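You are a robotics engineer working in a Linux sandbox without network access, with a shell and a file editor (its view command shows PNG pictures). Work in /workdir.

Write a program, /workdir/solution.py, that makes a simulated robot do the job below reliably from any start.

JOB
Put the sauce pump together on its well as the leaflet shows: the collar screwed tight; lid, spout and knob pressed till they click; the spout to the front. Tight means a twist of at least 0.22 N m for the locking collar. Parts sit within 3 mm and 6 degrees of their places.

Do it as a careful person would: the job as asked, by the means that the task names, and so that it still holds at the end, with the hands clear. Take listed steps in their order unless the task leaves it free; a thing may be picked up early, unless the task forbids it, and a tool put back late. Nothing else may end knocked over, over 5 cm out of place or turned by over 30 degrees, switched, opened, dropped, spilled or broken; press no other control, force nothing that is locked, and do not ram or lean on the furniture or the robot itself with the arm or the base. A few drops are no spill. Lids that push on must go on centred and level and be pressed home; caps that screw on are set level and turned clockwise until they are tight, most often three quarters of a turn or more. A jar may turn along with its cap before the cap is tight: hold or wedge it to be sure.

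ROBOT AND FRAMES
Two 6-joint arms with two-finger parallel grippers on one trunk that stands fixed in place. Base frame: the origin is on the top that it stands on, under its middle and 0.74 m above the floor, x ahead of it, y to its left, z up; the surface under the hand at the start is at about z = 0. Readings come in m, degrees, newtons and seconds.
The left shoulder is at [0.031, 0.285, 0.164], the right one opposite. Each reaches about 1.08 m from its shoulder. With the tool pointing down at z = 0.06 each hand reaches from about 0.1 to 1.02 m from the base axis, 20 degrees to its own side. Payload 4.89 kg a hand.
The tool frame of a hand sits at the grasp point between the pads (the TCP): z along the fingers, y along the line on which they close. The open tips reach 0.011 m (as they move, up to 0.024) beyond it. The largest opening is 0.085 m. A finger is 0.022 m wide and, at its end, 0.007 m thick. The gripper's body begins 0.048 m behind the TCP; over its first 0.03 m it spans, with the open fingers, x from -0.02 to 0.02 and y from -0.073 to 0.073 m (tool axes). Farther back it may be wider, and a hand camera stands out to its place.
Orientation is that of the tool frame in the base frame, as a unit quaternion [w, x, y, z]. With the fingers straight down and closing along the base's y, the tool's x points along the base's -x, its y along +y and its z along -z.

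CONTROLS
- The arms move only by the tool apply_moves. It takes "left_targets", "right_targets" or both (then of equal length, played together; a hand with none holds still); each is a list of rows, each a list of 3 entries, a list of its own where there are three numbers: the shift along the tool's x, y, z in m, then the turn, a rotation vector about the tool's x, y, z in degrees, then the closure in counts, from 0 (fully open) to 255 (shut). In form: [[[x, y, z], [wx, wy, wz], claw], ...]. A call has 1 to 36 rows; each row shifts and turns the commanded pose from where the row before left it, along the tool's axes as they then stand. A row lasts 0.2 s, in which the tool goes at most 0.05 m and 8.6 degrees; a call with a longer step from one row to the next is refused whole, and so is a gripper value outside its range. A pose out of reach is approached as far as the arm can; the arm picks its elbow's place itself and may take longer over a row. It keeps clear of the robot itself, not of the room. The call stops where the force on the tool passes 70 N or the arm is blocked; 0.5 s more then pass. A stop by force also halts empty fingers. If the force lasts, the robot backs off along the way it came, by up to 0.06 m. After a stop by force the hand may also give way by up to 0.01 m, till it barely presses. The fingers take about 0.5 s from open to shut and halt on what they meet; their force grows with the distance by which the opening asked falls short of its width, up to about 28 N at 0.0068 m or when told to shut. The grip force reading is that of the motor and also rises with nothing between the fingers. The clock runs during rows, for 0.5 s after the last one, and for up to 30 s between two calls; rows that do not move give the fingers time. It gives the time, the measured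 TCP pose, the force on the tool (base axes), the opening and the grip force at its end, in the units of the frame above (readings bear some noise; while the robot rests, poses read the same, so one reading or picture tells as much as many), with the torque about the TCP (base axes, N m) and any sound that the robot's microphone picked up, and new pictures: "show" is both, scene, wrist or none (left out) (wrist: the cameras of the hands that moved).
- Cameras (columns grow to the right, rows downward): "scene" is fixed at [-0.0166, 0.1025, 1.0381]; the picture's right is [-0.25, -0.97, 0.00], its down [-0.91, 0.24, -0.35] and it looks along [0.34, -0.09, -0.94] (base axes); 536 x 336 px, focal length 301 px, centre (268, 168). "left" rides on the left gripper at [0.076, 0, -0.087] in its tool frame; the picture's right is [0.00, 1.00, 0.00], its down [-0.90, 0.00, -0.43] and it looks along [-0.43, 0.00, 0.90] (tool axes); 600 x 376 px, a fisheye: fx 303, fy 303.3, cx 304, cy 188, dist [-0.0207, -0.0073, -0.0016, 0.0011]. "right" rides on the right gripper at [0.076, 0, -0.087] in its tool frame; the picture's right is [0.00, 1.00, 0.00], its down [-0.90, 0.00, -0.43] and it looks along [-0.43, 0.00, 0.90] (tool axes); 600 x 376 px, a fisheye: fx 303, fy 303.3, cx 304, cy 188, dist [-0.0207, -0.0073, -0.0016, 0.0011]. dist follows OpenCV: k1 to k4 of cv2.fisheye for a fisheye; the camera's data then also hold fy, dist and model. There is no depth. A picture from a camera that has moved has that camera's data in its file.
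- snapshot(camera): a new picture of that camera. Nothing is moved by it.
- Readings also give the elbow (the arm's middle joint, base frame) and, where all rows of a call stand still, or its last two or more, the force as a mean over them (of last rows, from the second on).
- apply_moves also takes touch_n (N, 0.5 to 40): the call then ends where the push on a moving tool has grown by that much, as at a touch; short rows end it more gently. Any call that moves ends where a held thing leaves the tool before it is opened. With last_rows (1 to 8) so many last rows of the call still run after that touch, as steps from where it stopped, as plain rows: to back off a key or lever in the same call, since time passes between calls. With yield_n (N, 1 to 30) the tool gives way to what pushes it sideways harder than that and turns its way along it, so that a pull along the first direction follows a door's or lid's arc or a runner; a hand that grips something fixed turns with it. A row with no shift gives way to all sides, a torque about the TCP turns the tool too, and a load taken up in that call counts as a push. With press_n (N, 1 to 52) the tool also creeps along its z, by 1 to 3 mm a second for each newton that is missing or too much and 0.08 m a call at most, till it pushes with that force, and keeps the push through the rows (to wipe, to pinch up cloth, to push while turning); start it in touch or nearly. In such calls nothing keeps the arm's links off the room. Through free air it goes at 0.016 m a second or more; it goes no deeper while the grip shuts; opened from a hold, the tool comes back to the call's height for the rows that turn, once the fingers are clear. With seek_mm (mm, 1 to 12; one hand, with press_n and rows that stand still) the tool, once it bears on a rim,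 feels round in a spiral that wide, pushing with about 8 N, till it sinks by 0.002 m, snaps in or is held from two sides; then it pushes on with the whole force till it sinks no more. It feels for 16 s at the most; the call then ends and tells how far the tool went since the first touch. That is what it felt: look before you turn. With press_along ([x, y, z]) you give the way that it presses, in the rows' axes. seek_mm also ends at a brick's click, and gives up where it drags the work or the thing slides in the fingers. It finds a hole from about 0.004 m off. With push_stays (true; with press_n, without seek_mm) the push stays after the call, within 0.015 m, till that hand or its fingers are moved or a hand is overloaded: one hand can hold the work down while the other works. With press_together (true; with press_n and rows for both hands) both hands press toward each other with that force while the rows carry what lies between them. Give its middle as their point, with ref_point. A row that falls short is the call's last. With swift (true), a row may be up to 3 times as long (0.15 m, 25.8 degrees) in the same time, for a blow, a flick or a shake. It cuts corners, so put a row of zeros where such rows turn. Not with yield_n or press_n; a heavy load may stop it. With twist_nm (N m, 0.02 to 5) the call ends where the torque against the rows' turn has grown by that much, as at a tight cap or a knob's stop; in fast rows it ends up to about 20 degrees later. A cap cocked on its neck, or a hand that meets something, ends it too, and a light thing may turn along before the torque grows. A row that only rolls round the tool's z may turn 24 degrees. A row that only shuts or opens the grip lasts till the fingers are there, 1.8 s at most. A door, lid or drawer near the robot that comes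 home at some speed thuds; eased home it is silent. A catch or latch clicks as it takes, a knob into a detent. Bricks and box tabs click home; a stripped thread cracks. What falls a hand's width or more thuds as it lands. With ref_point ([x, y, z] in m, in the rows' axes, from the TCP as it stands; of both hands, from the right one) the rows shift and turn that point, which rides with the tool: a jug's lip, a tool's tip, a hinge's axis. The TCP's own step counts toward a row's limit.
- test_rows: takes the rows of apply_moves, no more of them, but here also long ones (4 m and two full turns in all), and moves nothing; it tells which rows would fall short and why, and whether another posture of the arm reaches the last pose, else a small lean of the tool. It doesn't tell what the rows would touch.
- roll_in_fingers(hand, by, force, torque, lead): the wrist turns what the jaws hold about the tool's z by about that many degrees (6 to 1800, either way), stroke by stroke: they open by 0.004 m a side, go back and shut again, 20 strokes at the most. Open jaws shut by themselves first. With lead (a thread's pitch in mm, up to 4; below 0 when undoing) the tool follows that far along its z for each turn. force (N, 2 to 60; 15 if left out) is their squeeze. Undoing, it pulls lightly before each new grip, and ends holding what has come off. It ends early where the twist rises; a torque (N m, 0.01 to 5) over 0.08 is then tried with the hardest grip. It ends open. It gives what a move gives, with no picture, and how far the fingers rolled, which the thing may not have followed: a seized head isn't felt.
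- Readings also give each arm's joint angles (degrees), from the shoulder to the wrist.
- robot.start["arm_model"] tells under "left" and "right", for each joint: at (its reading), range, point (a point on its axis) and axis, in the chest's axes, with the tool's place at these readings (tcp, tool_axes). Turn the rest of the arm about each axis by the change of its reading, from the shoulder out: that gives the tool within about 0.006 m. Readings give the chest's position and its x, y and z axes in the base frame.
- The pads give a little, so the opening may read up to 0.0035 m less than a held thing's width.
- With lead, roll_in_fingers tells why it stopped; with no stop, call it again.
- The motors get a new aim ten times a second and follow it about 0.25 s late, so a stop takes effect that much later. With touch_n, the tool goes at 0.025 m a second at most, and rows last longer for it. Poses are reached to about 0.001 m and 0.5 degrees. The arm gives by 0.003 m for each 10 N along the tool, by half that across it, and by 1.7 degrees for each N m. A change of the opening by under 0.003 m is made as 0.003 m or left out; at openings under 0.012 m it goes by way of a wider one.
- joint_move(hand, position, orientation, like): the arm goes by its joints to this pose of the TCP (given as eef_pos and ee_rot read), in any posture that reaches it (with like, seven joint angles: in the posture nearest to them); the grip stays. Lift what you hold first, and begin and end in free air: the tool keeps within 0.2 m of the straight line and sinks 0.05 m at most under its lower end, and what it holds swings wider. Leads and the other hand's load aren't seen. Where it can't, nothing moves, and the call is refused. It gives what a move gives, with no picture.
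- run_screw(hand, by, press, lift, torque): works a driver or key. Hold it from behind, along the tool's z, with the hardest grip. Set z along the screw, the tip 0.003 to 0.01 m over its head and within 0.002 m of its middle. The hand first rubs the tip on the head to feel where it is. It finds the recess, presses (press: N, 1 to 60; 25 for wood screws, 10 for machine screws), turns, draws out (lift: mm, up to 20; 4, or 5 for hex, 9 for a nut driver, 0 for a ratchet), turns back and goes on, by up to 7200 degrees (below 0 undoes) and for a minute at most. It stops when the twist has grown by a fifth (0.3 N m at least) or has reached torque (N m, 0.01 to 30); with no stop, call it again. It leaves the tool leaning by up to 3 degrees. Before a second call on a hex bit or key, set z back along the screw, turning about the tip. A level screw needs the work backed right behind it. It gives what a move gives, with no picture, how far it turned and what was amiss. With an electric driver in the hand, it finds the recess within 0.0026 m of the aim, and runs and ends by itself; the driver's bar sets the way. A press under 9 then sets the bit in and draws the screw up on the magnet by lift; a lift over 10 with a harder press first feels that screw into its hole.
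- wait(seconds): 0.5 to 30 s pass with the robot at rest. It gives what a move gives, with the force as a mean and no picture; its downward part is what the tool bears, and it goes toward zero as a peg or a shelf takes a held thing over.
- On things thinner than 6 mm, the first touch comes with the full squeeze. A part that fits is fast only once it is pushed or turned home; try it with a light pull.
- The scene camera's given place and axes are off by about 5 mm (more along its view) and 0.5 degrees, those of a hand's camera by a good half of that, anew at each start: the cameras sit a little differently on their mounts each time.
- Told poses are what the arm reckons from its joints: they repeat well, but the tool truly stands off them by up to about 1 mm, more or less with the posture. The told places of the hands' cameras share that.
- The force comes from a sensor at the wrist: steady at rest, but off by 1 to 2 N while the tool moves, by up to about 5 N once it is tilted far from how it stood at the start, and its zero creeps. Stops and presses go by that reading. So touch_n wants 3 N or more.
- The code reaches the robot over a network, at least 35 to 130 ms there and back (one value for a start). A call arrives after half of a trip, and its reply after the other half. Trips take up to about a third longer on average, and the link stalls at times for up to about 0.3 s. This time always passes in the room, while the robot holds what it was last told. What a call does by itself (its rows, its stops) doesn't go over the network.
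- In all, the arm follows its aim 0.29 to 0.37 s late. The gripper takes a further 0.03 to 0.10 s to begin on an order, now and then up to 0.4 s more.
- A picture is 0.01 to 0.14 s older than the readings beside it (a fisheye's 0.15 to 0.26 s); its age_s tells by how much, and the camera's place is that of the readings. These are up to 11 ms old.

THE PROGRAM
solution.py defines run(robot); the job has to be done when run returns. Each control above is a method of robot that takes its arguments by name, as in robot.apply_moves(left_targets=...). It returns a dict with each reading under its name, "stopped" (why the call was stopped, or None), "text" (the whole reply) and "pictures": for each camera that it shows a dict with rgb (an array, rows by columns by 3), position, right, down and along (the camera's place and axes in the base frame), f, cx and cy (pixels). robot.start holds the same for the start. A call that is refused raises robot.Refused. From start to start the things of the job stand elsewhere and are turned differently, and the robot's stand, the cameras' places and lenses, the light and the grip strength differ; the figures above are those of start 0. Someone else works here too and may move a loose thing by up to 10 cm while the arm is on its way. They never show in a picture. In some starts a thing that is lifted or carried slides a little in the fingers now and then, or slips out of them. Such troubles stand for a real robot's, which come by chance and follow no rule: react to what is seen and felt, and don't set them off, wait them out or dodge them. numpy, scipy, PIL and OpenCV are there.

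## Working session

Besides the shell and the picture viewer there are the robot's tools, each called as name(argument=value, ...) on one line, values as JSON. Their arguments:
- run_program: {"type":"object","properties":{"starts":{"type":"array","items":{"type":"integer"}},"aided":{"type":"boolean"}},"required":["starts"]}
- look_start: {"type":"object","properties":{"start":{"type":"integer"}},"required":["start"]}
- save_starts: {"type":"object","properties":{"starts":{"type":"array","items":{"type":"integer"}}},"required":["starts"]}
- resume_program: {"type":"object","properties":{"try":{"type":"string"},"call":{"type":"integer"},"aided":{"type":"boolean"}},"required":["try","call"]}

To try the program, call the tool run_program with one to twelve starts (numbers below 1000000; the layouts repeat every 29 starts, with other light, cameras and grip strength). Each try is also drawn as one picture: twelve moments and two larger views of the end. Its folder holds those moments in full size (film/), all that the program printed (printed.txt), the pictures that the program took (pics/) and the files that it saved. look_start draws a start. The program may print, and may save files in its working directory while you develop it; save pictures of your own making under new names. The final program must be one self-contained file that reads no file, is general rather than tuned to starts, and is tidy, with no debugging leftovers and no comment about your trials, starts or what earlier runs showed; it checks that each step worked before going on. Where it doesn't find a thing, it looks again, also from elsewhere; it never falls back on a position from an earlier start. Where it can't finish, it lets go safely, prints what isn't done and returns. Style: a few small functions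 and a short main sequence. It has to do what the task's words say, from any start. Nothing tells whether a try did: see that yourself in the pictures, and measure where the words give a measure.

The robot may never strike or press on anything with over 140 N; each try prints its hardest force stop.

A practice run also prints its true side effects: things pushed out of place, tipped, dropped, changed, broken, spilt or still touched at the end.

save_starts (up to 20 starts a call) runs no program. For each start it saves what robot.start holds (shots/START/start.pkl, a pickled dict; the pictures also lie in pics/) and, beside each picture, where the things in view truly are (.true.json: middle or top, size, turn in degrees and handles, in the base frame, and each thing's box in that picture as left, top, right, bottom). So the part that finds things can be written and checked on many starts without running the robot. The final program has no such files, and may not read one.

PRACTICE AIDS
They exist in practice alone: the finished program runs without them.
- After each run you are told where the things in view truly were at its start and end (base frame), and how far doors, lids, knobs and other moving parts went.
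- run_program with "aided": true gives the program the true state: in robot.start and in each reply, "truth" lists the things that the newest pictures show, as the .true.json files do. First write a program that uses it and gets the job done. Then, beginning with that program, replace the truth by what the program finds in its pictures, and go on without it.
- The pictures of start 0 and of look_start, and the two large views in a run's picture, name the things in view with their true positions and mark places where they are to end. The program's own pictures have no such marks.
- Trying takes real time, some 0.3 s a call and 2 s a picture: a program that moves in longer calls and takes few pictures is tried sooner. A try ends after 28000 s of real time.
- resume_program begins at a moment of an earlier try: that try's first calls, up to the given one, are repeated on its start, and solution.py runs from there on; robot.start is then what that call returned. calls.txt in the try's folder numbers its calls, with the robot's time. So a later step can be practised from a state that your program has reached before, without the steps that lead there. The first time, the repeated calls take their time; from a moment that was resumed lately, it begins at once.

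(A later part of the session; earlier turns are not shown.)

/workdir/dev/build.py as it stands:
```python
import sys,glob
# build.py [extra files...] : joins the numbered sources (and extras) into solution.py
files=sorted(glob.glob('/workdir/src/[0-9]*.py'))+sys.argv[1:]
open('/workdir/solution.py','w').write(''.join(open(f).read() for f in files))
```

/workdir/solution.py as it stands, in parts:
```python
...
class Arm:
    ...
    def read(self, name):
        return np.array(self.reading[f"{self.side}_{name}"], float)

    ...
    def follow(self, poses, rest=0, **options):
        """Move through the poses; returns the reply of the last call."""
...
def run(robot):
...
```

```bash
cd /workdir && cat src/40_view.py src/50_shape.py
```

```text
# ---------------------------------------------------------------- pictures

CAMERA = shift(0.076, 0, -0.087) @ turn(Y, -25.5) @ turn(Z, 90)
FAR = 4


class View:
    """A picture of a hand camera: its slopes, what colour each pixel has, and where the robot does not block it."""

    def __init__(self, arm, picture):
        self.arm, self.picture = arm, picture
        axes = Rotation.from_matrix(np.column_stack([picture[name] for name in ("right", "down", "along")]))
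        self.told = pose(axes.as_matrix(), picture["position"])
        self.rays = lens_rays(picture)
        self.depth = self.unblocked()
        self.free = (self.depth == FAR).astype(np.uint8)
        light, warm, cool = tones(picture["rgb"], self.free > 0)
        self.colours = colour_maps(light, warm, cool)
        blend = np.dstack([np.exp(0.6 * light), np.clip(warm, -0.5, 0.5), 1.5 * np.clip(cool, -0.4, 0.5)]).astype(np.float32)
        self.slopes = [cv2.Scharr(blend, -1, *order, scale=1 / 32) for order in ((1, 0), (0, 1))]

    def unblocked(self):
        """How far each pixel sees before it may meet the arms or the mast; 0 in the black corners of the picture."""
        arm, fingers = self.arm, hand_spheres(self.arm.opening)[:-4]
        own, others = posture(arm.side, arm.joints)[1][0, :OUTER_SPHERES], arm.other.spheres(arm.other.joints, load=False)
        mast = np.vstack([np.linspace((0, 0, 0.02), (-0.156, 0, 0.8), 25), np.linspace((-0.11, 0, 0.12), (0.04, 0, 0.12), 6)])
        feet = [(0, 0, 0), SHOULDER * (1, 1, 0), SHOULDER * (1, -1, 0)]
        centres = np.vstack([own, others[0][0], mast, mapped(arm.tool, fingers[:, :3]), feet]) - self.camera[:3, 3]
        radii = np.r_[LINK_RADII[:OUTER_SPHERES], others[1], 0.06, 0.05, [0.035] * 29, fingers[:, 3] + 0.0015].clip(0, 0.072)
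        radii = np.r_[radii, 0.062, 0.08, 0.08]
        depth = np.full(self.picture["rgb"].shape[:2], FAR, np.float32)
        angles = np.linspace(0, 2 * np.pi, 16, endpoint=False)[:, None]
        for centre, radius in sorted(zip(centres, radii), key=lambda sphere: sphere[1] - length(sphere[0])):
            if length(centre) > radius and centre @ self.camera[:3, 2] > 0:
                across = unit(np.cross(centre, (0.6, 0.1, 0.8)))
                rim = np.cos(angles) * across + np.sin(angles) * np.cross(unit(centre), across)
                rim = centre + rim * radius / np.sqrt(1 - radius ** 2 / (centre @ centre))
                cv2.fillPoly(depth, [self.project(self.camera[:3, 3] + rim).astype(np.int32)], length(centre) - radius)
        depth *= cv2.resize((self.rays[..., 2] > 0.5).astype(np.uint8), depth.shape[::-1])
        return cv2.erode(depth, np.ones((5, 5)), borderValue=0, borderType=cv2.BORDER_CONSTANT)

    @property
    def camera(self):
        return self.arm.offset @ self.told @ self.arm.mount

    def project(self, points):
        """Where points lie in the picture (column, row)."""
        lens, local = self.picture, mapped(inverse(self.camera), points)
        radius = np.maximum(length(local[..., :2]), 1e-9)
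        angle = np.arctan2(radius, local[..., 2])
        bent = angle * np.polyval([*lens["dist"][::-1], 1], np.minimum(angle, 1.5) ** 2)
        return local[..., :2] * (bent / radius)[..., None] * (lens["f"], lens["fy"]) + (lens["cx"], lens["cy"])

    def show(self, colour, points, usable):
        """How much (0 to 1) of the colour is seen at the points, and the weight that this view of them deserves."""
        columns, rows = np.clip(self.project(points) + 0.5, 0, np.subtract(usable.shape[::-1], 1)).astype(int).T
        away = points - self.camera[:3, 3]
        return self.colours[colour][rows, columns] / 255, usable[rows, columns] * np.minimum(0.1 / dot(away, away), 2)


def lens_rays(lens):
    """The unit ray of every second pixel of a fisheye, in the camera's frame."""
    rows, columns = np.indices(lens["rgb"].shape[:2])[:, ::2, ::2] + 0.5
    flat = np.dstack([(columns - lens["cx"]) / lens["f"], (rows - lens["cy"]) / lens["fy"]])
    angles = np.linspace(0, 1.5, 500)
    angle = np.interp(length(flat), angles * np.polyval([*lens["dist"][::-1], 1], angles ** 2), angles)
    return np.dstack([unit(flat) * np.sin(angle)[..., None], np.cos(angle)]).astype(np.float32)


def tones(rgb, free):
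    """Lightness, redness and blueness of each pixel, measured from those of the table's beige."""
    logs = np.log(cv2.GaussianBlur(rgb.astype(np.float32), (0, 0), 0.6) + 12)
    light, warm, cool = logs.mean(-1), logs[..., 0] - logs[..., 1], logs[..., 2] - logs[..., :2].mean(-1)
    table = free & (light > 4) & (cool > -0.45) & (np.abs(warm - 0.06) < 0.15)
    table = table & (np.abs(cool - np.percentile(cool[table], 8) - 0.02) < 0.04) if table.any() else light > 0
    return [part - np.median(part[table]) for part in (light, warm, cool)]


def colour_maps(light, warm, cool):
    """How surely (0 to 255) each pixel has each colour. Inside the dark well only what glints counts as grey."""
    def ramp(values, zero, one):
        return np.clip((values - zero) / (one - zero), 0, 1)

    def background(values, span):
        return (cv2.medianBlur((255 * ramp(values, -span, span)).astype(np.uint8), 41) / 127.5 - 1) * span

    blue, red, backdrop = ramp(cool, 0.35, 0.55), ramp(warm, 0.3, 0.6), background(light, 3)
    grey = ramp(cool, 0.03, 0.09) * (1 - cv2.dilate(blue, np.ones((3, 3)))) * (1 - red)
    dull = ramp(backdrop, -0.3, -0.5) * ramp(background(cool, 0.5), 0.04, 0.1) * ramp(light - backdrop, 0.3, 0.12)
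    maps = {"blue": blue, "red": red, "yellow": ramp(cool, -0.15, -0.4) * (1 - red), "grey": grey * (1 - dull),
            "dark": grey * ramp(light, -0.1, -0.4), "beige": ramp(np.abs(cool), 0.06, 0.04) * ramp(np.abs(warm), 0.08, 0.05)}
    return {name: (255 * part).astype(np.uint8) for name, part in maps.items()}


def shaded(eye, points, centres, radii):
    """Which points the spheres hide from the eye."""
    rays, centres = points - eye, centres - eye
    reach = length(rays)[:, None]
    along = (rays / reach) @ centres.T
    return ((dot(centres, centres) - along ** 2 < radii ** 2) & (along > 0.03) & (along < reach)).any(-1)


# ---------------------------------------------------------------- shapes, and how they show in a picture

class Solid:
    """A piece of a thing: a tube, box or flattened ball round the z axis of its frame, from height low to high."""

    def __init__(self, kind, size, low, high, bore=0.0, frame=np.eye(4)):
        self.kind, self.bore = kind, bore / 2
        self.half = np.r_[np.broadcast_to(size, 2), high - low] / 2
        self.frame = frame @ shift(z=(low + high) / 2)

    def obstacle(self, place):
        return block(place @ self.frame, *self.half, 0 if self.kind == "box" else self.half[0])

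    def hull(self, grow=0.0):
        """Points all over the surface, grown by so much."""
        cube = np.array([point for point in itertools.product((-1, -0.5, 0, 0.5, 1), repeat=3) if np.abs(point).max() == 1])
        if self.kind == "tube":
            cube[:, :2] = unit(cube[:, :2])
        return mapped(self.frame, (unit(cube) if self.kind == "ball" else cube) * (self.half + grow))

    def spheres(self):
        """Spheres (x, y, z, radius) that roughly fill it."""
        radius = max(self.half.min(), 0.008)
        inner = np.maximum(self.half - radius, 0)
        centres = np.array(list(itertools.product(*(np.linspace(-a, a, 1 + int(np.ceil(a / radius))) for a in inner))))
        return np.c_[mapped(self.frame, centres), np.full(len(centres), radius)]

    def hit(self, eye, rays, shrink=0.0):
        """Where unit rays enter (inf if they miss), the normals there, and which of them go into the bore."""
        half = self.half - shrink
        eye, rays = mapped(inverse(self.frame), eye[None])[0] / half, rays @ self.frame[:3, :3] / half + 1e-9
        enter, leave = -eye / rays - 1 / np.abs(rays), -eye / rays + 1 / np.abs(rays)
        normals = -np.sign(rays) * np.eye(3)[enter.argmax(-1)]
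        if self.kind != "box":
            curved = np.array([1, 1, self.kind == "ball"])
            a, b, c = dot(rays * curved, rays), rays @ (eye * curved), eye @ (eye * curved) - 1
            root = np.sqrt(np.maximum(b * b - a * c, 0))
            enter[:, :2], leave[:, :2] = ((-b - root) / a)[:, None], ((-b + root) / a)[:, None]
            normals = np.where(enter[:, :1] >= enter[:, 2:], unit((eye + enter[:, :1] * rays) * curved / half), -np.sign(rays) * Z)
        enter, leave = enter.max(-1), leave.min(-1)
        across = ((eye + enter[:, None] * rays) * half)[:, :2]
        inside = (np.abs(across).max(-1) if self.kind == "box" else length(across)) < self.bore
        return np.where((enter < leave) & (enter > 0), enter, np.inf), normals @ self.frame[:3, :3].T, inside

    def outline(self, eye, spacing):
        """Points on the edges and on the silhouette as seen from eye, with their tangents."""
        eye = mapped(inverse(self.frame), eye[None])[0] / self.half
        circles, lines, bore = [], [], self.bore / self.half[0]
        if self.kind == "ball":
            across = unit(np.cross(eye, (1, 0.1, 0.01)))
            circles.append((eye / (eye @ eye), np.sqrt(max(1 - 1 / (eye @ eye), 0)), across, unit(np.cross(eye, across))))
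        elif self.kind == "tube":
            circles += [(end * Z, radius, X, Y) for end in (-1, 1) for radius in (1, bore) if radius]
            bearing, spread = np.arctan2(eye[1], eye[0]), np.arccos(1 / max(length(eye[:2]), 1))
            sides = [np.cos(a) * X + np.sin(a) * Y for a in (bearing - spread, bearing + spread) if spread > 0.6]
            lines += [(side - Z, side + Z) for side in sides]
        else:
            square = np.array([X + Y, Y - X, -X - Y, X - Y])
            loops = [square - Z, square + Z] + [square * bore + Z] * int(bore > 0)
            lines += [(loop[i - 1], loop[i]) for loop in loops for i in range(4)] + list(zip(loops[0], loops[1]))
        points, tangents = [], []
        for centre, radius, u, v in circles:
            count = max(8, int(2 * np.pi * radius * self.half[0] / spacing))
            angles = np.linspace(0, 2 * np.pi, count, endpoint=False)[:, None]
            points.append(centre + radius * (np.cos(angles) * u + np.sin(angles) * v))
            tangents.append(np.cos(angles) * v - np.sin(angles) * u)
        for a, b in lines:
            points.append(np.linspace(a, b, 2 + int(length((b - a) * self.half) / spacing))[1:-1])
            tangents.append(np.tile(b - a, (len(points[-1]), 1)))
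        return mapped(self.frame, np.vstack(points) * self.half), unit(np.vstack(tangents) * self.half) @ self.frame[:3, :3].T


tube, box, ball = (functools.partial(Solid, kind) for kind in ("tube", "box", "ball"))


def pipe(diameter, start, end):
    """A tube between two points (x, z) of the plane y = 0."""
    way = np.subtract(end, start)
    return tube(diameter, 0, length(way), frame=shift(start[0], 0, start[1]) @ turn(Y, np.degrees(np.arctan2(*way))))


def cast(shape, place, eye, rays, shrink=0.0):
    """For each ray the depth of the shape, its normal there, and whether the ray goes into a bore."""
    hits = [solid.hit(mapped(inverse(place), eye[None])[0], rays @ place[:3, :3], shrink) for solid in shape]
    depths, normals, inside = (np.array(part) for part in zip(*hits))
    first = depths.argmin(0), np.arange(len(rays))
    return depths[first], normals[first] @ place[:3, :3].T, inside[first]


def sample(image, spots):
    """The image's values at fractional pixel places; zero outside it."""
    flat = spots.reshape(-1, spots.shape[-2], 2).astype(np.float32)
    return cv2.remap(image, flat, None, cv2.INTER_LINEAR).reshape(spots.shape[:-1] + image.shape[2:])


class Edges:
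    """The visible outline of a shape in one view, and the picture's edge strength across it."""

    OFFSETS = np.arange(-16, 16.1, 0.5)

    def __init__(self, shape, place, view, screens=()):
        eye = view.camera[:3, 3]
        local_eye = mapped(inverse(place), eye[None])[0]
        spacing = max(3 * length(local_eye) / view.picture["f"], max(solid.half[:2].max() for solid in shape) / 30)
        points, tangents = (np.vstack(part) for part in zip(*(solid.outline(local_eye, spacing) for solid in shape)))
        world = mapped(place, points)
        spots, rays = view.project(world), unit(world - eye)
        shown = sample(view.depth, spots[None])[0] > length(world - eye) + 0.05
        for screen, where in [(shape, place), *screens]:
            shown &= cast(screen, where, eye, rays, 0.0002)[0] > length(world - eye)
        along = view.project(mapped(place, points + 1e-4 * tangents)) - spots
        shown &= length(along) * length(world - eye) > 0.25e-4 * view.picture["f"]
        self.view, self.points, self.spots = view, points[shown], spots[shown]
        self.normals = unit(along[shown]) @ np.array([[0, 1], [-1, 0]])
        self.strength = np.zeros((0, len(self.OFFSETS)))
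        if shown.any():
            probes = self.spots[:, None] + self.OFFSETS[:, None] * self.normals[:, None]
            across, down = (sample(slope, probes) for slope in view.slopes)
            steep = length(across * self.normals[:, None, None, 0] + down * self.normals[:, None, None, 1])
            total = np.sqrt(dot(across, across) + dot(down, down)) + 1e-6
            self.strength = (steep / total) ** 4 * steep / (steep + 0.05)

    def displaced(self, place):
        """How far across itself each outline point lies in the picture if the shape is at place."""
        return dot(self.view.project(mapped(place, self.points)) - self.spots, self.normals)


def strength_at(strength, offsets):
    index = np.clip((offsets - Edges.OFFSETS[0]) * 2, 0, len(Edges.OFFSETS) - 1.001)
    low, rows = index.astype(int), np.arange(len(strength))
    return strength[rows, low] * (1 + low - index) + strength[rows, low + 1] * (index - low)


def nearest_edges(strength, offsets, reach=1.5):
    """The offsets of the strongest edges within reach of the given ones, and their strengths."""
    inner = strength[:, 1:-1]
    peaks = (inner >= strength[:, :-2]) & (inner > strength[:, 2:]) & (np.abs(Edges.OFFSETS[1:-1] - offsets[:, None]) <= reach)
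    best, rows = (inner * peaks).argmax(-1), np.arange(len(strength))
    before, top, after = (strength[rows, best + i] for i in range(3))
    return Edges.OFFSETS[best + 1] + 0.25 * (after - before) / np.maximum(2 * top - before - after, 1e-6), top * peaks[rows, best]


def best_step(strength, jacobian, prior, search):
    """The step (in units of its spread) that lays outlines best on edges: a random search, then least squares."""
    rng, step = np.random.default_rng(0), np.zeros(len(prior))
    spread = np.linalg.cholesky(np.linalg.inv(jacobian.T @ jacobian / len(jacobian) / 6 ** 2 + np.eye(len(prior))))
    for scale in search:
        trials = step + np.vstack([0 * step, scale * rng.normal(size=(400, len(prior))) @ spread.T])
        merit = strength_at(strength, trials @ jacobian.T).sum(-1) - 0.5 * dot(trials + prior, trials + prior)
        step = trials[merit.argmax()]
    for _ in range(5):
        edges, weights = nearest_edges(strength, jacobian @ step)
        weights = weights / (1 + ((edges - jacobian @ step) / 0.6) ** 2)
        step = np.linalg.solve(jacobian.T * weights @ jacobian + np.eye(len(prior)), jacobian.T @ (weights * edges) - prior)
    return step


def fit(shape, place, views, spread, axes=None, screens=(), rounds=3):
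    """Refine a shape's pose on the edges in the views. It may be off by about spread (m, radians) along and about
    axes (those of the base if left out). Returns the pose and the mean edge strength on its outline."""
    pivot = pose(position=place[:3, 3]) if axes is None else axes
    spread, total = np.asarray(spread, float), np.zeros(6)

    def moved(step):
        return pivot @ nudge(step * spread) @ inverse(pivot) @ place

    for search in ((1, 1, 0.6, 0.3, 0.15), (0.5, 0.3, 0.15), (0.15,), ())[:rounds]:
        edges = [Edges(shape, moved(total), view, screens) for view in views]
        if sum(len(edge.points) for edge in edges) < 10:
            return place, 0.0
        strength = np.vstack([edge.strength for edge in edges])
        jacobian = np.column_stack([np.concatenate([edge.displaced(moved(total + 0.01 * unit_step)) for edge in edges]) / 0.01
                                    for unit_step in np.eye(6)])
        step = best_step(strength, jacobian, total, search)
        total = total + step
    return moved(total), float(strength_at(strength, jacobian @ step).mean())


def best_fit(shape, guesses, views, spread, axes=None, screens=()):
    """Like fit, from the best of several first guesses."""
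    rough = max((fit(shape, guess, views, spread, axes, screens, rounds=1) for guess in guesses), key=lambda result: result[1])
    return fit(shape, rough[0], views, spread, axes, screens)


def calibrate(shape, place, views):
    """Find how the camera really sits on its hand from views of one upright thing. Returns that thing's pose."""
    arm, start = views[0].arm, views[0].arm.mount
    spread, total = np.array([0.004] * 3 + [0.006] * 3 + [0.004, 0.004, 0.0005, 0.02]), np.zeros(10)

    def apply(step):
        arm.mount = start @ nudge((step * spread)[:6])
        return place @ nudge(np.insert((step * spread)[6:], 3, (0, 0)))

    targets = []
    for view in views:
        guesses = [shift(x, y) @ place for x, y in itertools.product((-0.009, 0, 0.009), repeat=2)]
        targets.append(Edges(shape, best_fit(shape, guesses, [view], (0.004, 0.004, 0.006, 0.006, 0.006, 0.01))[0], view))
    for attempt in range(4):
        if attempt > 1:
            targets = [Edges(shape, apply(total), view) for view in views]
        edges, weights = nearest_edges(np.vstack([edge.strength for edge in targets]),
                                       np.zeros(sum(len(edge.points) for edge in targets)))
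        now, *others = (np.concatenate([edge.displaced(apply(step)) for edge in targets])
                        for step in [total, *(total + 0.01 * np.eye(10))])
        jacobian = (np.array(others) - now).T / 0.01
        weights = weights / (1 + ((edges - (now if attempt else 0)) / 0.6) ** 2)
        total = total + np.linalg.solve(jacobian.T * weights @ jacobian + np.eye(10), jacobian.T @ (weights * (edges - now)) - total)
    return apply(total)
```

```bash
cd /workdir && cat src/60_parts.py src/65_find.py
```

```text
# ---------------------------------------------------------------- the things of the job (origin: middle of the foot)

class Kind:
    """What a thing looks like. leans: how it may rest besides upright; span: the range of its headings (0 if round);
    cover: how much of its outline it fills."""

    def __init__(self, colour, shape, leans=(), span=0, cover=1.0):
        self.mirrors, self.colour = colour == "metal", "grey" if colour == "metal" else colour
        self.shape, self.span, self.cover = shape, span, cover
        self.points = np.vstack([solid.hull() for solid in shape])
        self.middle = (self.points.min(0) + self.points.max(0)) / 2
        self.size = np.ptp(self.points, axis=0).max()
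        self.lengthwise = np.eye(3)[np.ptp(self.points, axis=0).argmax()] * self.size / 20
        self.width = 2 * shape[0].half[0]
        self.spheres = np.vstack([solid.spheres() for solid in shape])
        self.rests = [np.eye(4)] + [shift(z=-mapped(lean, self.points)[:, 2].min()) @ lean for lean in leans]

    def centre(self, place):
        return mapped(place, self.middle[None])[0]

    def top(self, place):
        return mapped(place, self.points)[:, 2].max()

    def wrapped(self, place, grow=0.0):
        """Spheres (x, y, z, radius) that wrap it at place."""
        return np.c_[mapped(place, self.spheres[:, :3]), self.spheres[:, 3] + grow]


KINDS = {
    "leaflet": Kind("grey", [box((0.002, 0.42), 0, 0.299, frame=shift(-0.0958, 0, 0.0046) @ turn(Y, 30)),
                             box((0.193, 0.42), 0, 0.004)], span=90),
    "well": Kind("metal", [box(0.13, 0.008, 0.098, 0.1105), box(0.13, 0, 0.008), box((0.023, 0.174), 0, 0.002)], span=90),
    "board": Kind("blue", [box((0.245, 0.07), 0, 0.008)], span=180),
    "other board": Kind("blue", [box((0.245, 0.07), 0, 0.008)], span=180),
    "lid": Kind("metal", [tube(0.044, 0.011, 0.033, 0.034), box(0.13, 0.0085, 0.011), box(0.108, 0, 0.0085)], span=90),
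    "knob": Kind("red", [tube(0.038, 0.012, 0.0218), tube(0.024, 0, 0.012), ball(0.037, 0.018, 0.0256)],
                 [turn(Y, 96), turn(Y, 62), turn(Y, 180)]),
    "ring": Kind("yellow", [tube(0.0255, 0, 0.015, 0.014)], [turn(Y, 90)]),
    "collar": Kind("dark", [tube(0.0515, 0, 0.025, 0.0145)]),
    "barrel": Kind("metal", [tube(0.0415, 0.085, 0.095, 0.027), tube(0.0315, 0, 0.085)], [turn(Y, 86.6)]),
    "spout": Kind("metal", [tube(0.028, 0, 0.034), tube(0.009, 0.034, 0.043), pipe(0.0085, (0.012, 0.024), (0.084, 0.0265)),
                            pipe(0.0085, (0.084, 0.0265), (0.096, 0.0075))], [turn(Y, 6) @ turn(X, a) for a in (90, -90)], 360),
    "plunger": Kind("metal", [tube(0.0135, 0.011, 0.105), tube(0.0245, 0, 0.011)], [turn(Y, 93.3)]),
    "spring": Kind("grey", [tube(0.022, 0, 0.05, 0.018)], [turn(Y, 90)], cover=0.7),
    "ball": Kind("metal", [ball(0.016, 0, 0.016)]),
}
BOARDS = ("board", "other board")
WELL_INSIDE, WELL_RIM, STEP_UP = 0.055, 0.098, 0.008
WELL_WALLS = [box((0.01, 0.13), 0, WELL_RIM, frame=turn(Z, yaw) @ shift(0.06)) for yaw in range(0, 360, 90)]
BOARD_PEGS = [tube(size, 0, 0.022, frame=shift(x * way)) for size, x in ((0.04, 0.09), (0.018, 0.03)) for way in (1, -1)]

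# For each part in the leaflet's order: how low on it the fingers may grip, the height of its foot over the table
# when the hand has brought it down, and the height at which it ends.
Step = collections.namedtuple("Step", "floors brought seat clicks")
STEPS = {
    "lid": Step((0.013,), 0.0934, 0.092, True),
    "barrel": Step((0.083,), 0.0425, 0.0405, False),
    "ball": Step((0.002,), 0.1375, 0.042, False),
    "spring": Step((0.032,), 0.1075, 0.048, False),
    "plunger": Step((0.085,), 0.0985, 0.0985, False),
    "collar": Step((0.0125,), 0.124, 0.115, False),
    "ring": Step((0.002, 0.007), 0.14, 0.14, False),
    "spout": Step((-0.004, 0.012), 0.1935, 0.188, True),
    "knob": Step((0.008, 0.013), 0.2235, 0.222, True),
}


# ---------------------------------------------------------------- finding things

LIKELY, SURE = 0.25, 0.33


def grid(low, high, cell):
    """Points (rows, columns, 3) that cover a rectangle of the plane z = 0."""
    return np.dstack(np.meshgrid(*(np.arange(a, b, cell) for a, b in zip(low[:2], high[:2])), [0.0]))


def template(kind, rest):
    """Points on the top of a resting thing, the first well in from its edges, and as many round it."""
    corners, cell, margin = mapped(rest, kind.points), max(0.001, kind.size / 80), max(0.008, kind.size / 9)
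    points = grid(corners.min(0) - margin, corners.max(0) + margin, cell)
    rays = unit(points.reshape(-1, 3) - 20 * Z)
    depth, normals, in_bore = cast(kind.shape, rest, 20 * Z, rays)
    top = (np.isfinite(depth) & ~in_bore & (normals[:, 2] > 0.45)).reshape(points.shape[:2])
    apart, nearest = distance_transform_edt(~top, cell, return_indices=True)
    points[..., 2] = 20 + (depth * rays[:, 2]).reshape(top.shape)[tuple(nearest)]
    rng, heights = np.random.default_rng(0), points[top][:, 2]
    anchor = points[top][(distance_transform_edt(top, cell)[top] - np.abs(heights - np.percentile(heights, 25))).argmax()]
    return np.vstack([anchor, rng.choice(points[top], 59)]), rng.choice(points[(apart > 0.35 * margin) & (apart < margin)], 60)


def evidence(scenes, colour, points):
    """How surely (0 to 1) the scenes (views with their usable pixels) show that colour at the points."""
    seen, total = np.zeros(len(points)), 0.25
    for view, usable in scenes:
        amounts, weights = view.show(colour, points, usable)
        seen, total = seen + amounts * weights, total + weights
    return seen / total


def template_match(scenes, colour, points, places, cell):
    """For each of the places, how much more of the colour is seen on a template than round it."""
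    cells = np.round(mapped(places, np.vstack(points)) / cell).astype(int)
    _, first, back = np.unique(cells @ (1, 2 ** 14, 2 ** 28), return_index=True, return_inverse=True)
    return evidence(scenes, colour, cells.reshape(-1, 3)[first] * cell)[back].reshape(len(places), 2, -1).mean(-1) @ (1, -0.7)


def silhouette_match(scenes, kind, place):
    """How well (up to 1) the thing's colour fills its outline in the views, and ends there. Upright metal mirrors the table."""
    rng, margin, sums = np.random.default_rng(0), max(0.008, kind.size / 12), np.array([[0.05, 0.25], [0.1, 0.25]])
    cloud = np.vstack([mapped(place @ solid.frame, rng.uniform(-1, 1, (500, 3)) * (solid.half + grow))
                       for solid in kind.shape for grow in (0, margin)])
    for view, usable in scenes:
        amounts, weights = view.show(kind.colour, cloud, usable)
        if weights.any():
            eye = view.camera[:3, 3]
            rays = unit(cloud - eye)
            depth, normals, in_bore = cast(kind.shape, place, eye, rays, 0.0005)
            mirrors_table = kind.mirrors & (rays[:, 2] - 2 * dot(rays, normals) * normals[:, 2] < 0.15)
            inside = np.isfinite(depth) & ~in_bore & ~mirrors_table
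            around = np.isinf(cast(kind.shape, place, eye, rays, -0.25 * margin)[0])
            for total, region in zip(sums, (inside, around)):
                total += np.array([amounts @ (weights * region), weights @ region]) / max(region.sum(), 30)
    return np.clip(sums[:, 0] / sums[:, 1] @ (1, -1) / kind.cover, 0, 1)


def paint(image, view, points, value, rim=5):
    """Fill the part of the image that the points span, and clear a rim of so many pixels."""
    local = mapped(inverse(view.camera), points)
    ahead = unit(local)[:, 2] > 0.08
    if ahead.sum() > 2:
        corners = points[ahead][cv2.convexHull(np.float32(local[ahead, :2] / local[ahead, 2:]), returnPoints=False)[:, 0]]
        outline = [view.project(np.linspace(corners, np.roll(corners, -1, 0), 6, axis=1).reshape(-1, 3)).astype(np.int32)]
        cv2.polylines(cv2.fillPoly(image, outline, value), outline, True, 0, rim)
    return image


def usable_pixels(view, table, others, in_well, snug):
    """Where a view shows the table's top (or the inside of the well) and none of the other things, with a margin unless snug."""
    if in_well:
        mouth = box(2 * WELL_INSIDE - 0.004, WELL_RIM, WELL_RIM).hull()
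        usable = paint(0 * view.free, view, mapped(others["well"], mouth), 1) & view.free
    else:
        eye, rays = view.camera[:3, 3], view.rays @ view.camera[:3, :3].T
        ground = eye[:2] - eye[2] * rays[..., :2] / np.minimum(rays[..., 2:], -1e-3)
        usable = cv2.resize(((ground > table[0]) & (ground < table[1])).all(-1).astype(np.uint8), view.free.shape[::-1]) & view.free
    for name, place in others.items():
        if not in_well or (name != "well" and inside_well(KINDS[name].centre(place), others)):
            for solid in KINDS[name].shape:
                paint(usable, view, mapped(place, solid.hull(0 if snug else 0.002)), 0, 1 if snug else 5)
    return usable


def inside_well(points, places):
    if "well" not in places:
        return np.zeros(np.shape(points)[:-1], bool)
    return distance_to(block(places["well"], WELL_INSIDE, WELL_INSIDE, WELL_RIM - 0.01), points) < 0


def height_under(points, places):
    """The height of the table, board or well's floor under each of the points."""
    raised = inside_well(points * (1, 1, 0), places)
    for name in set(BOARDS) & set(places):
        raised |= distance_to(KINDS[name].shape[0].obstacle(places[name]), points * (1, 1, 0)) < 0.001
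    return STEP_UP * raised


def proposals(kind, scenes, ground, cell):
    """The poses of a thing over some points of the ground that its colour suggests."""
    found = []
    for rest in kind.rests:
        inside, around = template(kind, rest)
        merit = evidence(scenes, kind.colour, ground + inside[0, 2] * Z)
        seeds = ground[np.sort(np.argsort(-merit)[:min(1000, (merit > 0.15).sum())])]
        span = kind.span or (1 if tilt_of(rest) % 180 < 1 else 360)
        turns = [turn(Z, yaw) @ shift(*-inside[0, :2]) for yaw in np.arange(-span / 2, span / 2, np.clip(0.9 / kind.size, 7.5, 30))]
        if len(seeds):
            trials = (np.array([shift(*seed) for seed in seeds])[:, None] @ turns).reshape(-1, 4, 4)
            match = np.concatenate([template_match(scenes, kind.colour, (inside, around), trials[first:first + 6000], cell / 2)
                                    for first in range(0, len(trials), 6000)])
            for _ in range(3):
                best = trials[match.argmax()]
                found.append((match.max(), best @ rest))
                match[length(mapped(trials, inside[:8]) - mapped(best, inside[:8])).mean(-1) < max(0.008, kind.size / 6)] = 0
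    least = max([0.1] + [0.4 * match for match, _ in found])
    return [place for match, place in found if match > least]


def nearest_views(scenes, kind, place, count=4):
    """The views that show most of a thing."""
    shown = [view.show(kind.colour, mapped(place, kind.points), usable)[1].mean() for view, usable in scenes]
    return [scenes[index][0] for index in np.argsort(shown)[::-1][:count] if shown[index] > 0.2 * max(shown)]


def search(name, views, table, places, area, may_lean=False):
    """The pose of a thing within area that the views bear out best, and how well (0 to 1), given the other things.
    If there is none to be sure of, the thing may stand snug against another."""
    kind, best = KINDS[name], (None, 0.0)
    cell = max(0.003, kind.size / 22)
    ground = grid(*area, cell).reshape(-1, 3)
    if name not in ("well", "leaflet", *BOARDS):
        ground[:, 2] = height_under(ground, places)
    others = {other: place for other, place in places.items() if other != name and (name in BOARDS or other not in BOARDS)}
    screens = [(WELL_WALLS, others["well"])] if "well" in others else []
    for in_well, snug in ((False, False), (True, False), (False, True)):
        zone = ground[inside_well(ground, others) == in_well]
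        if not len(zone) or (in_well and kind.size > 2 * WELL_INSIDE) or (snug and best[1] > SURE):
            continue
        scenes = [(view, usable_pixels(view, table, others, in_well, snug)) for view in views]
        for guess in proposals(kind, scenes, zone, cell):
            off, upright = max(0.004, kind.size / 30), 1 if tilt_of(guess) < 1 or name == "spout" else 0.93
            spreads = [((off, off, 0.001, 0.003, 0.003, 0.07), 1), ((off, off, 0.004, 0.2, 0.2, 0.1), 0.92)]
            for spread, odds in spreads[:1 + may_lean]:
                given = nearest_views(scenes, kind, guess), spread, pose(position=kind.centre(guess)), screens
                place, sharpness = fit(kind.shape, guess, *given)
                if kind.size > 0.2:
                    place, sharpness = best_fit(kind.shape, [place @ shift(*by * kind.lengthwise) for by in (0, -1, 1, -2, 2)], *given)
                odds *= (0.8 if snug else 1) * (0.8 if mapped(place, kind.points)[:, 2].min() < -0.0045 else 1)
                score = upright * odds * np.sqrt(sharpness * silhouette_match(scenes, kind, place))
                best = max(best, (place, score), key=lambda result: result[1])
    return best
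```

```bash
cd /workdir && python3 - <<'EOF'
f='src/10_math.py'; s=open(f).read()
if not s.startswith('"""'):
    open(f,'w').write('''"""Put the sauce pump together on its well.

The hand cameras find the well and the parts by their colours and outlines. Each part in turn is gripped, measured in
the fingers, lowered onto the well's axis and checked by sight, touch or sound. The main sequence is run(), at the end.
"""

'''+s)
EOF
python3 dev/build.py && python3 -c "import ast;ast.parse(open('solution.py').read())" && cp solution.py tmp/final_A.py && md5sum solution.py
```

```text
24098d8dec3683d68e1305beefdaab15  solution.py
```

run_program(starts=[1000,1001,1002,1003,1004,1005,1006,1007])

```text
start 1000: the program ran to its end; ended at 908 s after 401 calls; force stops 0; side effects: none; picture: runs/049_start1000/film.png
truly, at the start (base frame, m): pump barrel middle [0.084, 0.206, 0.048], turned 106.0 degrees; valve ball middle [0.162, 0.088, 0.008], turned -4.0 degrees; pump spring middle [0.432, 0.194, 0.025], turned -151.0 degrees; pump plunger middle [0.356, 0.358, 0.061], turned -97.0 degrees; portion ring middle [0.45, -0.008, 0.008], turned -2.0 degrees; well lid middle [0.392, -0.184, 0.017], turned 75.0 degrees; locking collar middle [0.254, -0.072, 0.018], turned 140.0 degrees; spout head middle [0.385, -0.376, 0.01], turned 131.0 degrees; pump knob middle [0.07, -0.085, 0.013], turned -25.0 degrees; leaflet middle [0.602, -0.03, 0.133], turned -86.0 degrees; drying board middle [0.344, 0.269, 0.012], turned -97.0 degrees
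truly, at the end (base frame, m): pump plunger middle [0.309, 0.05, 0.151], turned -128.0 degrees; portion ring middle [0.308, 0.05, 0.147], turned -1.0 degrees; well lid middle [0.308, 0.05, 0.109], turned 90.0 degrees; locking collar middle [0.308, 0.05, 0.127], turned 145.0 degrees; spout head middle [0.266, 0.05, 0.209], turned -90.0 degrees; pump knob middle [0.308, 0.05, 0.235], turned -23.0 degrees; leaflet middle [0.602, -0.03, 0.133], turned -86.0 degrees; drying board middle [0.344, 0.269, 0.012], turned -97.0 degrees; drying board middle [0.253, -0.21, 0.011], turned -90.0 degrees
The pump is put together.

start 1001: the program ran to its end; ended at 965 s after 415 calls; force stops 0; side effects: none; picture: runs/049_start1001/film.png
truly, at the start (base frame, m): pump barrel middle [0.428, 0.119, 0.048], turned -32.0 degrees; valve ball middle [0.357, 0.381, 0.008], turned 12.0 degrees; pump spring middle [0.391, 0.185, 0.025], turned 71.0 degrees; pump plunger middle [0.221, 0.419, 0.061], turned -101.0 degrees; well lid middle [0.343, -0.116, 0.017], turned 92.0 degrees; locking collar middle [0.306, -0.309, 0.013], turned 152.0 degrees; spout head middle [0.443, -0.359, 0.01], turned -162.0 degrees; pump knob middle [0.442, 0.008, 0.013], turned -123.0 degrees; leaflet middle [0.624, 0.058, 0.133], turned -90.0 degrees
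truly, at the end (base frame, m): pump plunger middle [0.308, 0.05, 0.151], turned -179.0 degrees; portion ring middle [0.308, 0.05, 0.147], turned 165.0 degrees; well lid middle [0.308, 0.05, 0.109], turned 90.0 degrees; locking collar middle [0.308, 0.05, 0.127], turned 169.0 degrees; spout head middle [0.265, 0.051, 0.21], turned -91.0 degrees; pump knob middle [0.308, 0.05, 0.235], turned -141.0 degrees; leaflet middle [0.624, 0.058, 0.133], turned -90.0 degrees; drying board middle [0.14, -0.102, 0.011], turned -97.0 degrees; drying board middle [0.204, 0.331, 0.012], turned -101.0 degrees
The pump is put together.

start 1002: the program ran to its end; ended at 989 s after 402 calls; force stops 0; side effects: none; picture: runs/049_start1002/film.png
truly, at the start (base frame, m): pump barrel middle [0.006, -0.084, 0.048], turned 180.0 degrees; valve ball middle [0.286, 0.102, 0.008], turned 169.0 degrees; pump spring middle [0.28, -0.065, 0.025], turned 94.0 degrees; pump plunger middle [0.188, 0.134, 0.061], turned -92.0 degrees; portion ring middle [0.062, -0.24, 0.008], turned -93.0 degrees; well lid middle [0.34, -0.415, 0.017], turned 171.0 degrees; locking collar middle [0.118, -0.239, 0.013], turned 93.0 degrees; spout head middle [0.322, -0.602, 0.01], turned -172.0 degrees; pump knob middle [0.139, -0.685, 0.013], turned 37.0 degrees; leaflet middle [0.548, -0.252, 0.133], turned -90.0 degrees
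truly, at the end (base frame, m): pump plunger middle [0.258, -0.2, 0.151], turned -179.0 degrees; portion ring middle [0.258, -0.2, 0.147], turned -78.0 degrees; well lid middle [0.258, -0.2, 0.109], turned 180.0 degrees; locking collar middle [0.258, -0.2, 0.127], turned 99.0 degrees; spout head middle [0.215, -0.201, 0.209], turned -89.0 degrees; pump knob middle [0.257, -0.201, 0.235], turned 8.0 degrees; leaflet middle [0.548, -0.252, 0.133], turned -90.0 degrees; drying board middle [0.185, 0.044, 0.012], turned -92.0 degrees; drying board middle [0.203, -0.46, 0.011], turned -90.0 degrees
The pump is put together.

start 1003: the program ran to its end; ended at 1144 s after 459 calls; force stops 0; side effects: none; picture: runs/049_start1003/film.png
truly, at the start (base frame, m): pump barrel middle [0.382, 0.347, 0.048], turned -130.0 degrees; valve ball middle [0.194, 0.305, 0.008], turned -160.0 degrees; pump spring middle [0.282, 0.525, 0.025], turned 54.0 degrees; pump plunger middle [0.253, 0.454, 0.061], turned -95.0 degrees; portion ring middle [0.184, 0.149, 0.008], turned 86.0 degrees; well lid middle [0.419, -0.06, 0.017], turned -92.0 degrees; locking collar middle [0.342, -0.224, 0.013], turned -71.0 degrees; spout head middle [0.091, -0.111, 0.01], turned 118.0 degrees; pump knob middle [0.429, 0.063, 0.013], turned 121.0 degrees; drying board middle [0.253, -0.11, 0.011], turned -90.0 degrees; leaflet middle [0.579, 0.247, 0.133], turned -92.0 degrees; drying board middle [0.246, 0.365, 0.012], turned -95.0 degrees
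truly, at the end (base frame, m): pump plunger middle [0.308, 0.15, 0.151], turned -113.0 degrees; portion ring middle [0.308, 0.15, 0.147], turned 103.0 degrees; well lid middle [0.308, 0.15, 0.109], turned -90.0 degrees; locking collar middle [0.308, 0.15, 0.127], turned -35.0 degrees; spout head middle [0.265, 0.15, 0.209], turned -90.0 degrees; pump knob middle [0.308, 0.15, 0.235], turned 136.0 degrees; leaflet middle [0.579, 0.247, 0.133], turned -92.0 degrees; drying board middle [0.246, 0.365, 0.012], turned -95.0 degrees; drying board middle [0.253, -0.11, 0.011], turned -90.0 degrees
The pump is put together.

start 1004: the program ran to its end; ended at 912 s after 398 calls; force stops 0; side effects: none; picture: runs/049_start1004/film.png
truly, at the start (base frame, m): pump barrel middle [0.353, 0.202, 0.048], turned -118.0 degrees; valve ball middle [0.337, 0.442, 0.008], turned 175.0 degrees; pump spring middle [0.133, 0.045, 0.025], turned -162.0 degrees; pump plunger middle [0.257, 0.408, 0.061], turned -88.0 degrees; portion ring middle [0.084, -0.063, 0.008], turned 111.0 degrees; well lid middle [0.392, -0.11, 0.017], turned -80.0 degrees; locking collar middle [0.166, -0.21, 0.013], turned 82.0 degrees; spout head middle [0.291, -0.37, 0.01], turned -109.0 degrees; pump knob middle [0.375, -0.288, 0.013], turned -73.0 degrees; leaflet middle [0.608, -0.084, 0.133], turned -86.0 degrees
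truly, at the end (base frame, m): pump plunger middle [0.308, 0.051, 0.151], turned -44.0 degrees; portion ring middle [0.308, 0.05, 0.147], turned 96.0 degrees; well lid middle [0.308, 0.05, 0.109], turned -90.0 degrees; locking collar middle [0.308, 0.05, 0.127], turned 98.0 degrees; spout head middle [0.265, 0.05, 0.209], turned -90.0 degrees; pump knob middle [0.308, 0.05, 0.235], turned -58.0 degrees; leaflet middle [0.608, -0.084, 0.133], turned -86.0 degrees; drying board middle [0.253, -0.21, 0.011], turned -90.0 degrees; drying board middle [0.261, 0.318, 0.012], turned -88.0 degrees
The pump is put together.

start 1005: the program ran to its end; ended at 1058 s after 429 calls; force stops 0; side effects: none; picture: runs/049_start1005/film.png
truly, at the start (base frame, m): pump barrel middle [0.126, 0.046, 0.048], turned -16.0 degrees; valve ball middle [0.203, -0.049, 0.008], turned -159.0 degrees; pump spring middle [0.444, 0.167, 0.025], turned -46.0 degrees; pump plunger middle [0.214, 0.321, 0.061], turned -118.0 degrees; portion ring middle [0.053, -0.147, 0.008], turned 18.0 degrees; well lid middle [0.468, -0.179, 0.017], turned 91.0 degrees; locking collar middle [0.433, 0.003, 0.013], turned 32.0 degrees; spout head middle [0.362, -0.336, 0.01], turned -58.0 degrees; pump knob middle [0.187, -0.209, 0.019], turned 76.0 degrees; leaflet middle [0.61, 0.134, 0.133], turned -92.0 degrees; drying board middle [0.253, -0.21, 0.011], turned -90.0 degrees
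truly, at the end (base frame, m): pump plunger middle [0.308, 0.05, 0.151], turned -132.0 degrees; portion ring middle [0.308, 0.05, 0.147], turned 11.0 degrees; well lid middle [0.308, 0.05, 0.109], turned 90.0 degrees; locking collar middle [0.308, 0.05, 0.127], turned 35.0 degrees; spout head middle [0.265, 0.05, 0.209], turned -91.0 degrees; pump knob middle [0.307, 0.05, 0.235], turned 57.0 degrees; leaflet middle [0.61, 0.134, 0.133], turned -92.0 degrees; drying board middle [0.173, 0.241, 0.012], turned -118.0 degrees; drying board middle [0.253, -0.21, 0.011], turned -90.0 degrees
The pump is put together.

start 1006: the program ran to its end; ended at 660 s after 238 calls; force stops 2, the hardest at 75 N; side effects: none; picture: runs/049_start1006/film.png
truly, at the start (base frame, m): pump barrel middle [0.171, 0.26, 0.048], turned 49.0 degrees; valve ball middle [0.172, 0.542, 0.008], turned 169.0 degrees; pump spring middle [0.391, 0.359, 0.025], turned -13.0 degrees; pump plunger middle [0.25, 0.608, 0.061], turned -77.0 degrees; portion ring middle [0.173, 0.194, 0.008], turned 147.0 degrees; well lid middle [0.474, 0.014, 0.017], turned 130.0 degrees; locking collar middle [0.404, -0.129, 0.013], turned 150.0 degrees; spout head middle [0.32, 0.208, 0.015], turned 16.0 degrees; pump knob middle [0.157, -0.121, 0.013], turned -27.0 degrees; drying board middle [0.253, -0.01, 0.011], turned -90.0 degrees; drying board middle [0.27, 0.52, 0.012], turned -77.0 degrees
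truly, at the end (base frame, m): pump barrel middle [0.308, 0.25, 0.088], turned 34.0 degrees; pump spring middle [0.391, 0.359, 0.025], turned -13.0 degrees; pump plunger middle [0.25, 0.608, 0.061], turned -77.0 degrees; portion ring middle [0.173, 0.194, 0.008], turned 147.0 degrees; well lid middle [0.308, 0.25, 0.109], turned 180.0 degrees; locking collar middle [0.404, -0.129, 0.013], turned 150.0 degrees; spout head middle [0.276, 0.21, 0.013], turned 94.0 degrees; pump knob middle [0.157, -0.121, 0.013], turned -27.0 degrees; drying board middle [0.253, -0.01, 0.011], turned -90.0 degrees; leaflet middle [0.589, 0.375, 0.133], turned -96.0 degrees; drying board middle [0.27, 0.52, 0.012], turned -77.0 degrees
Not done: the spring is not in the left hand. Still to fit: spring, plunger, collar, ring, spout, knob.

start 1007: the program ran to its end; ended at 1047 s after 421 calls; force stops 0; side effects: none; picture: runs/049_start1007/film.png
truly, at the start (base frame, m): pump barrel middle [0.333, 0.165, 0.048], turned -57.0 degrees; valve ball middle [0.449, -0.008, 0.008], turned 97.0 degrees; pump spring middle [0.442, 0.173, 0.025], turned 106.0 degrees; pump plunger middle [0.191, 0.324, 0.061], turned -105.0 degrees; portion ring middle [0.294, -0.168, 0.013], turned -102.0 degrees; well lid middle [0.407, -0.255, 0.017], turned -77.0 degrees; locking collar middle [0.113, -0.242, 0.013], turned -114.0 degrees; spout head middle [0.303, -0.451, 0.01], turned 136.0 degrees; pump knob middle [0.189, -0.09, 0.013], turned -167.0 degrees; leaflet middle [0.608, 0.0, 0.133], turned -87.0 degrees; drying board middle [0.253, -0.26, 0.011], turned -90.0 degrees
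truly, at the end (base frame, m): pump plunger middle [0.307, 0.0, 0.151], turned -42.0 degrees; portion ring middle [0.307, 0.0, 0.147], turned -57.0 degrees; well lid middle [0.308, 0.0, 0.109], turned 0.0 degrees; locking collar middle [0.308, 0.0, 0.127], turned -97.0 degrees; spout head middle [0.265, 0.001, 0.209], turned -91.0 degrees; pump knob middle [0.307, 0.0, 0.235], turned 162.0 degrees; leaflet middle [0.608, 0.0, 0.133], turned -87.0 degrees; drying board middle [0.253, -0.26, 0.011], turned -90.0 degrees; drying board middle [0.168, 0.237, 0.012], turned -105.0 degrees
The pump is put together.
```

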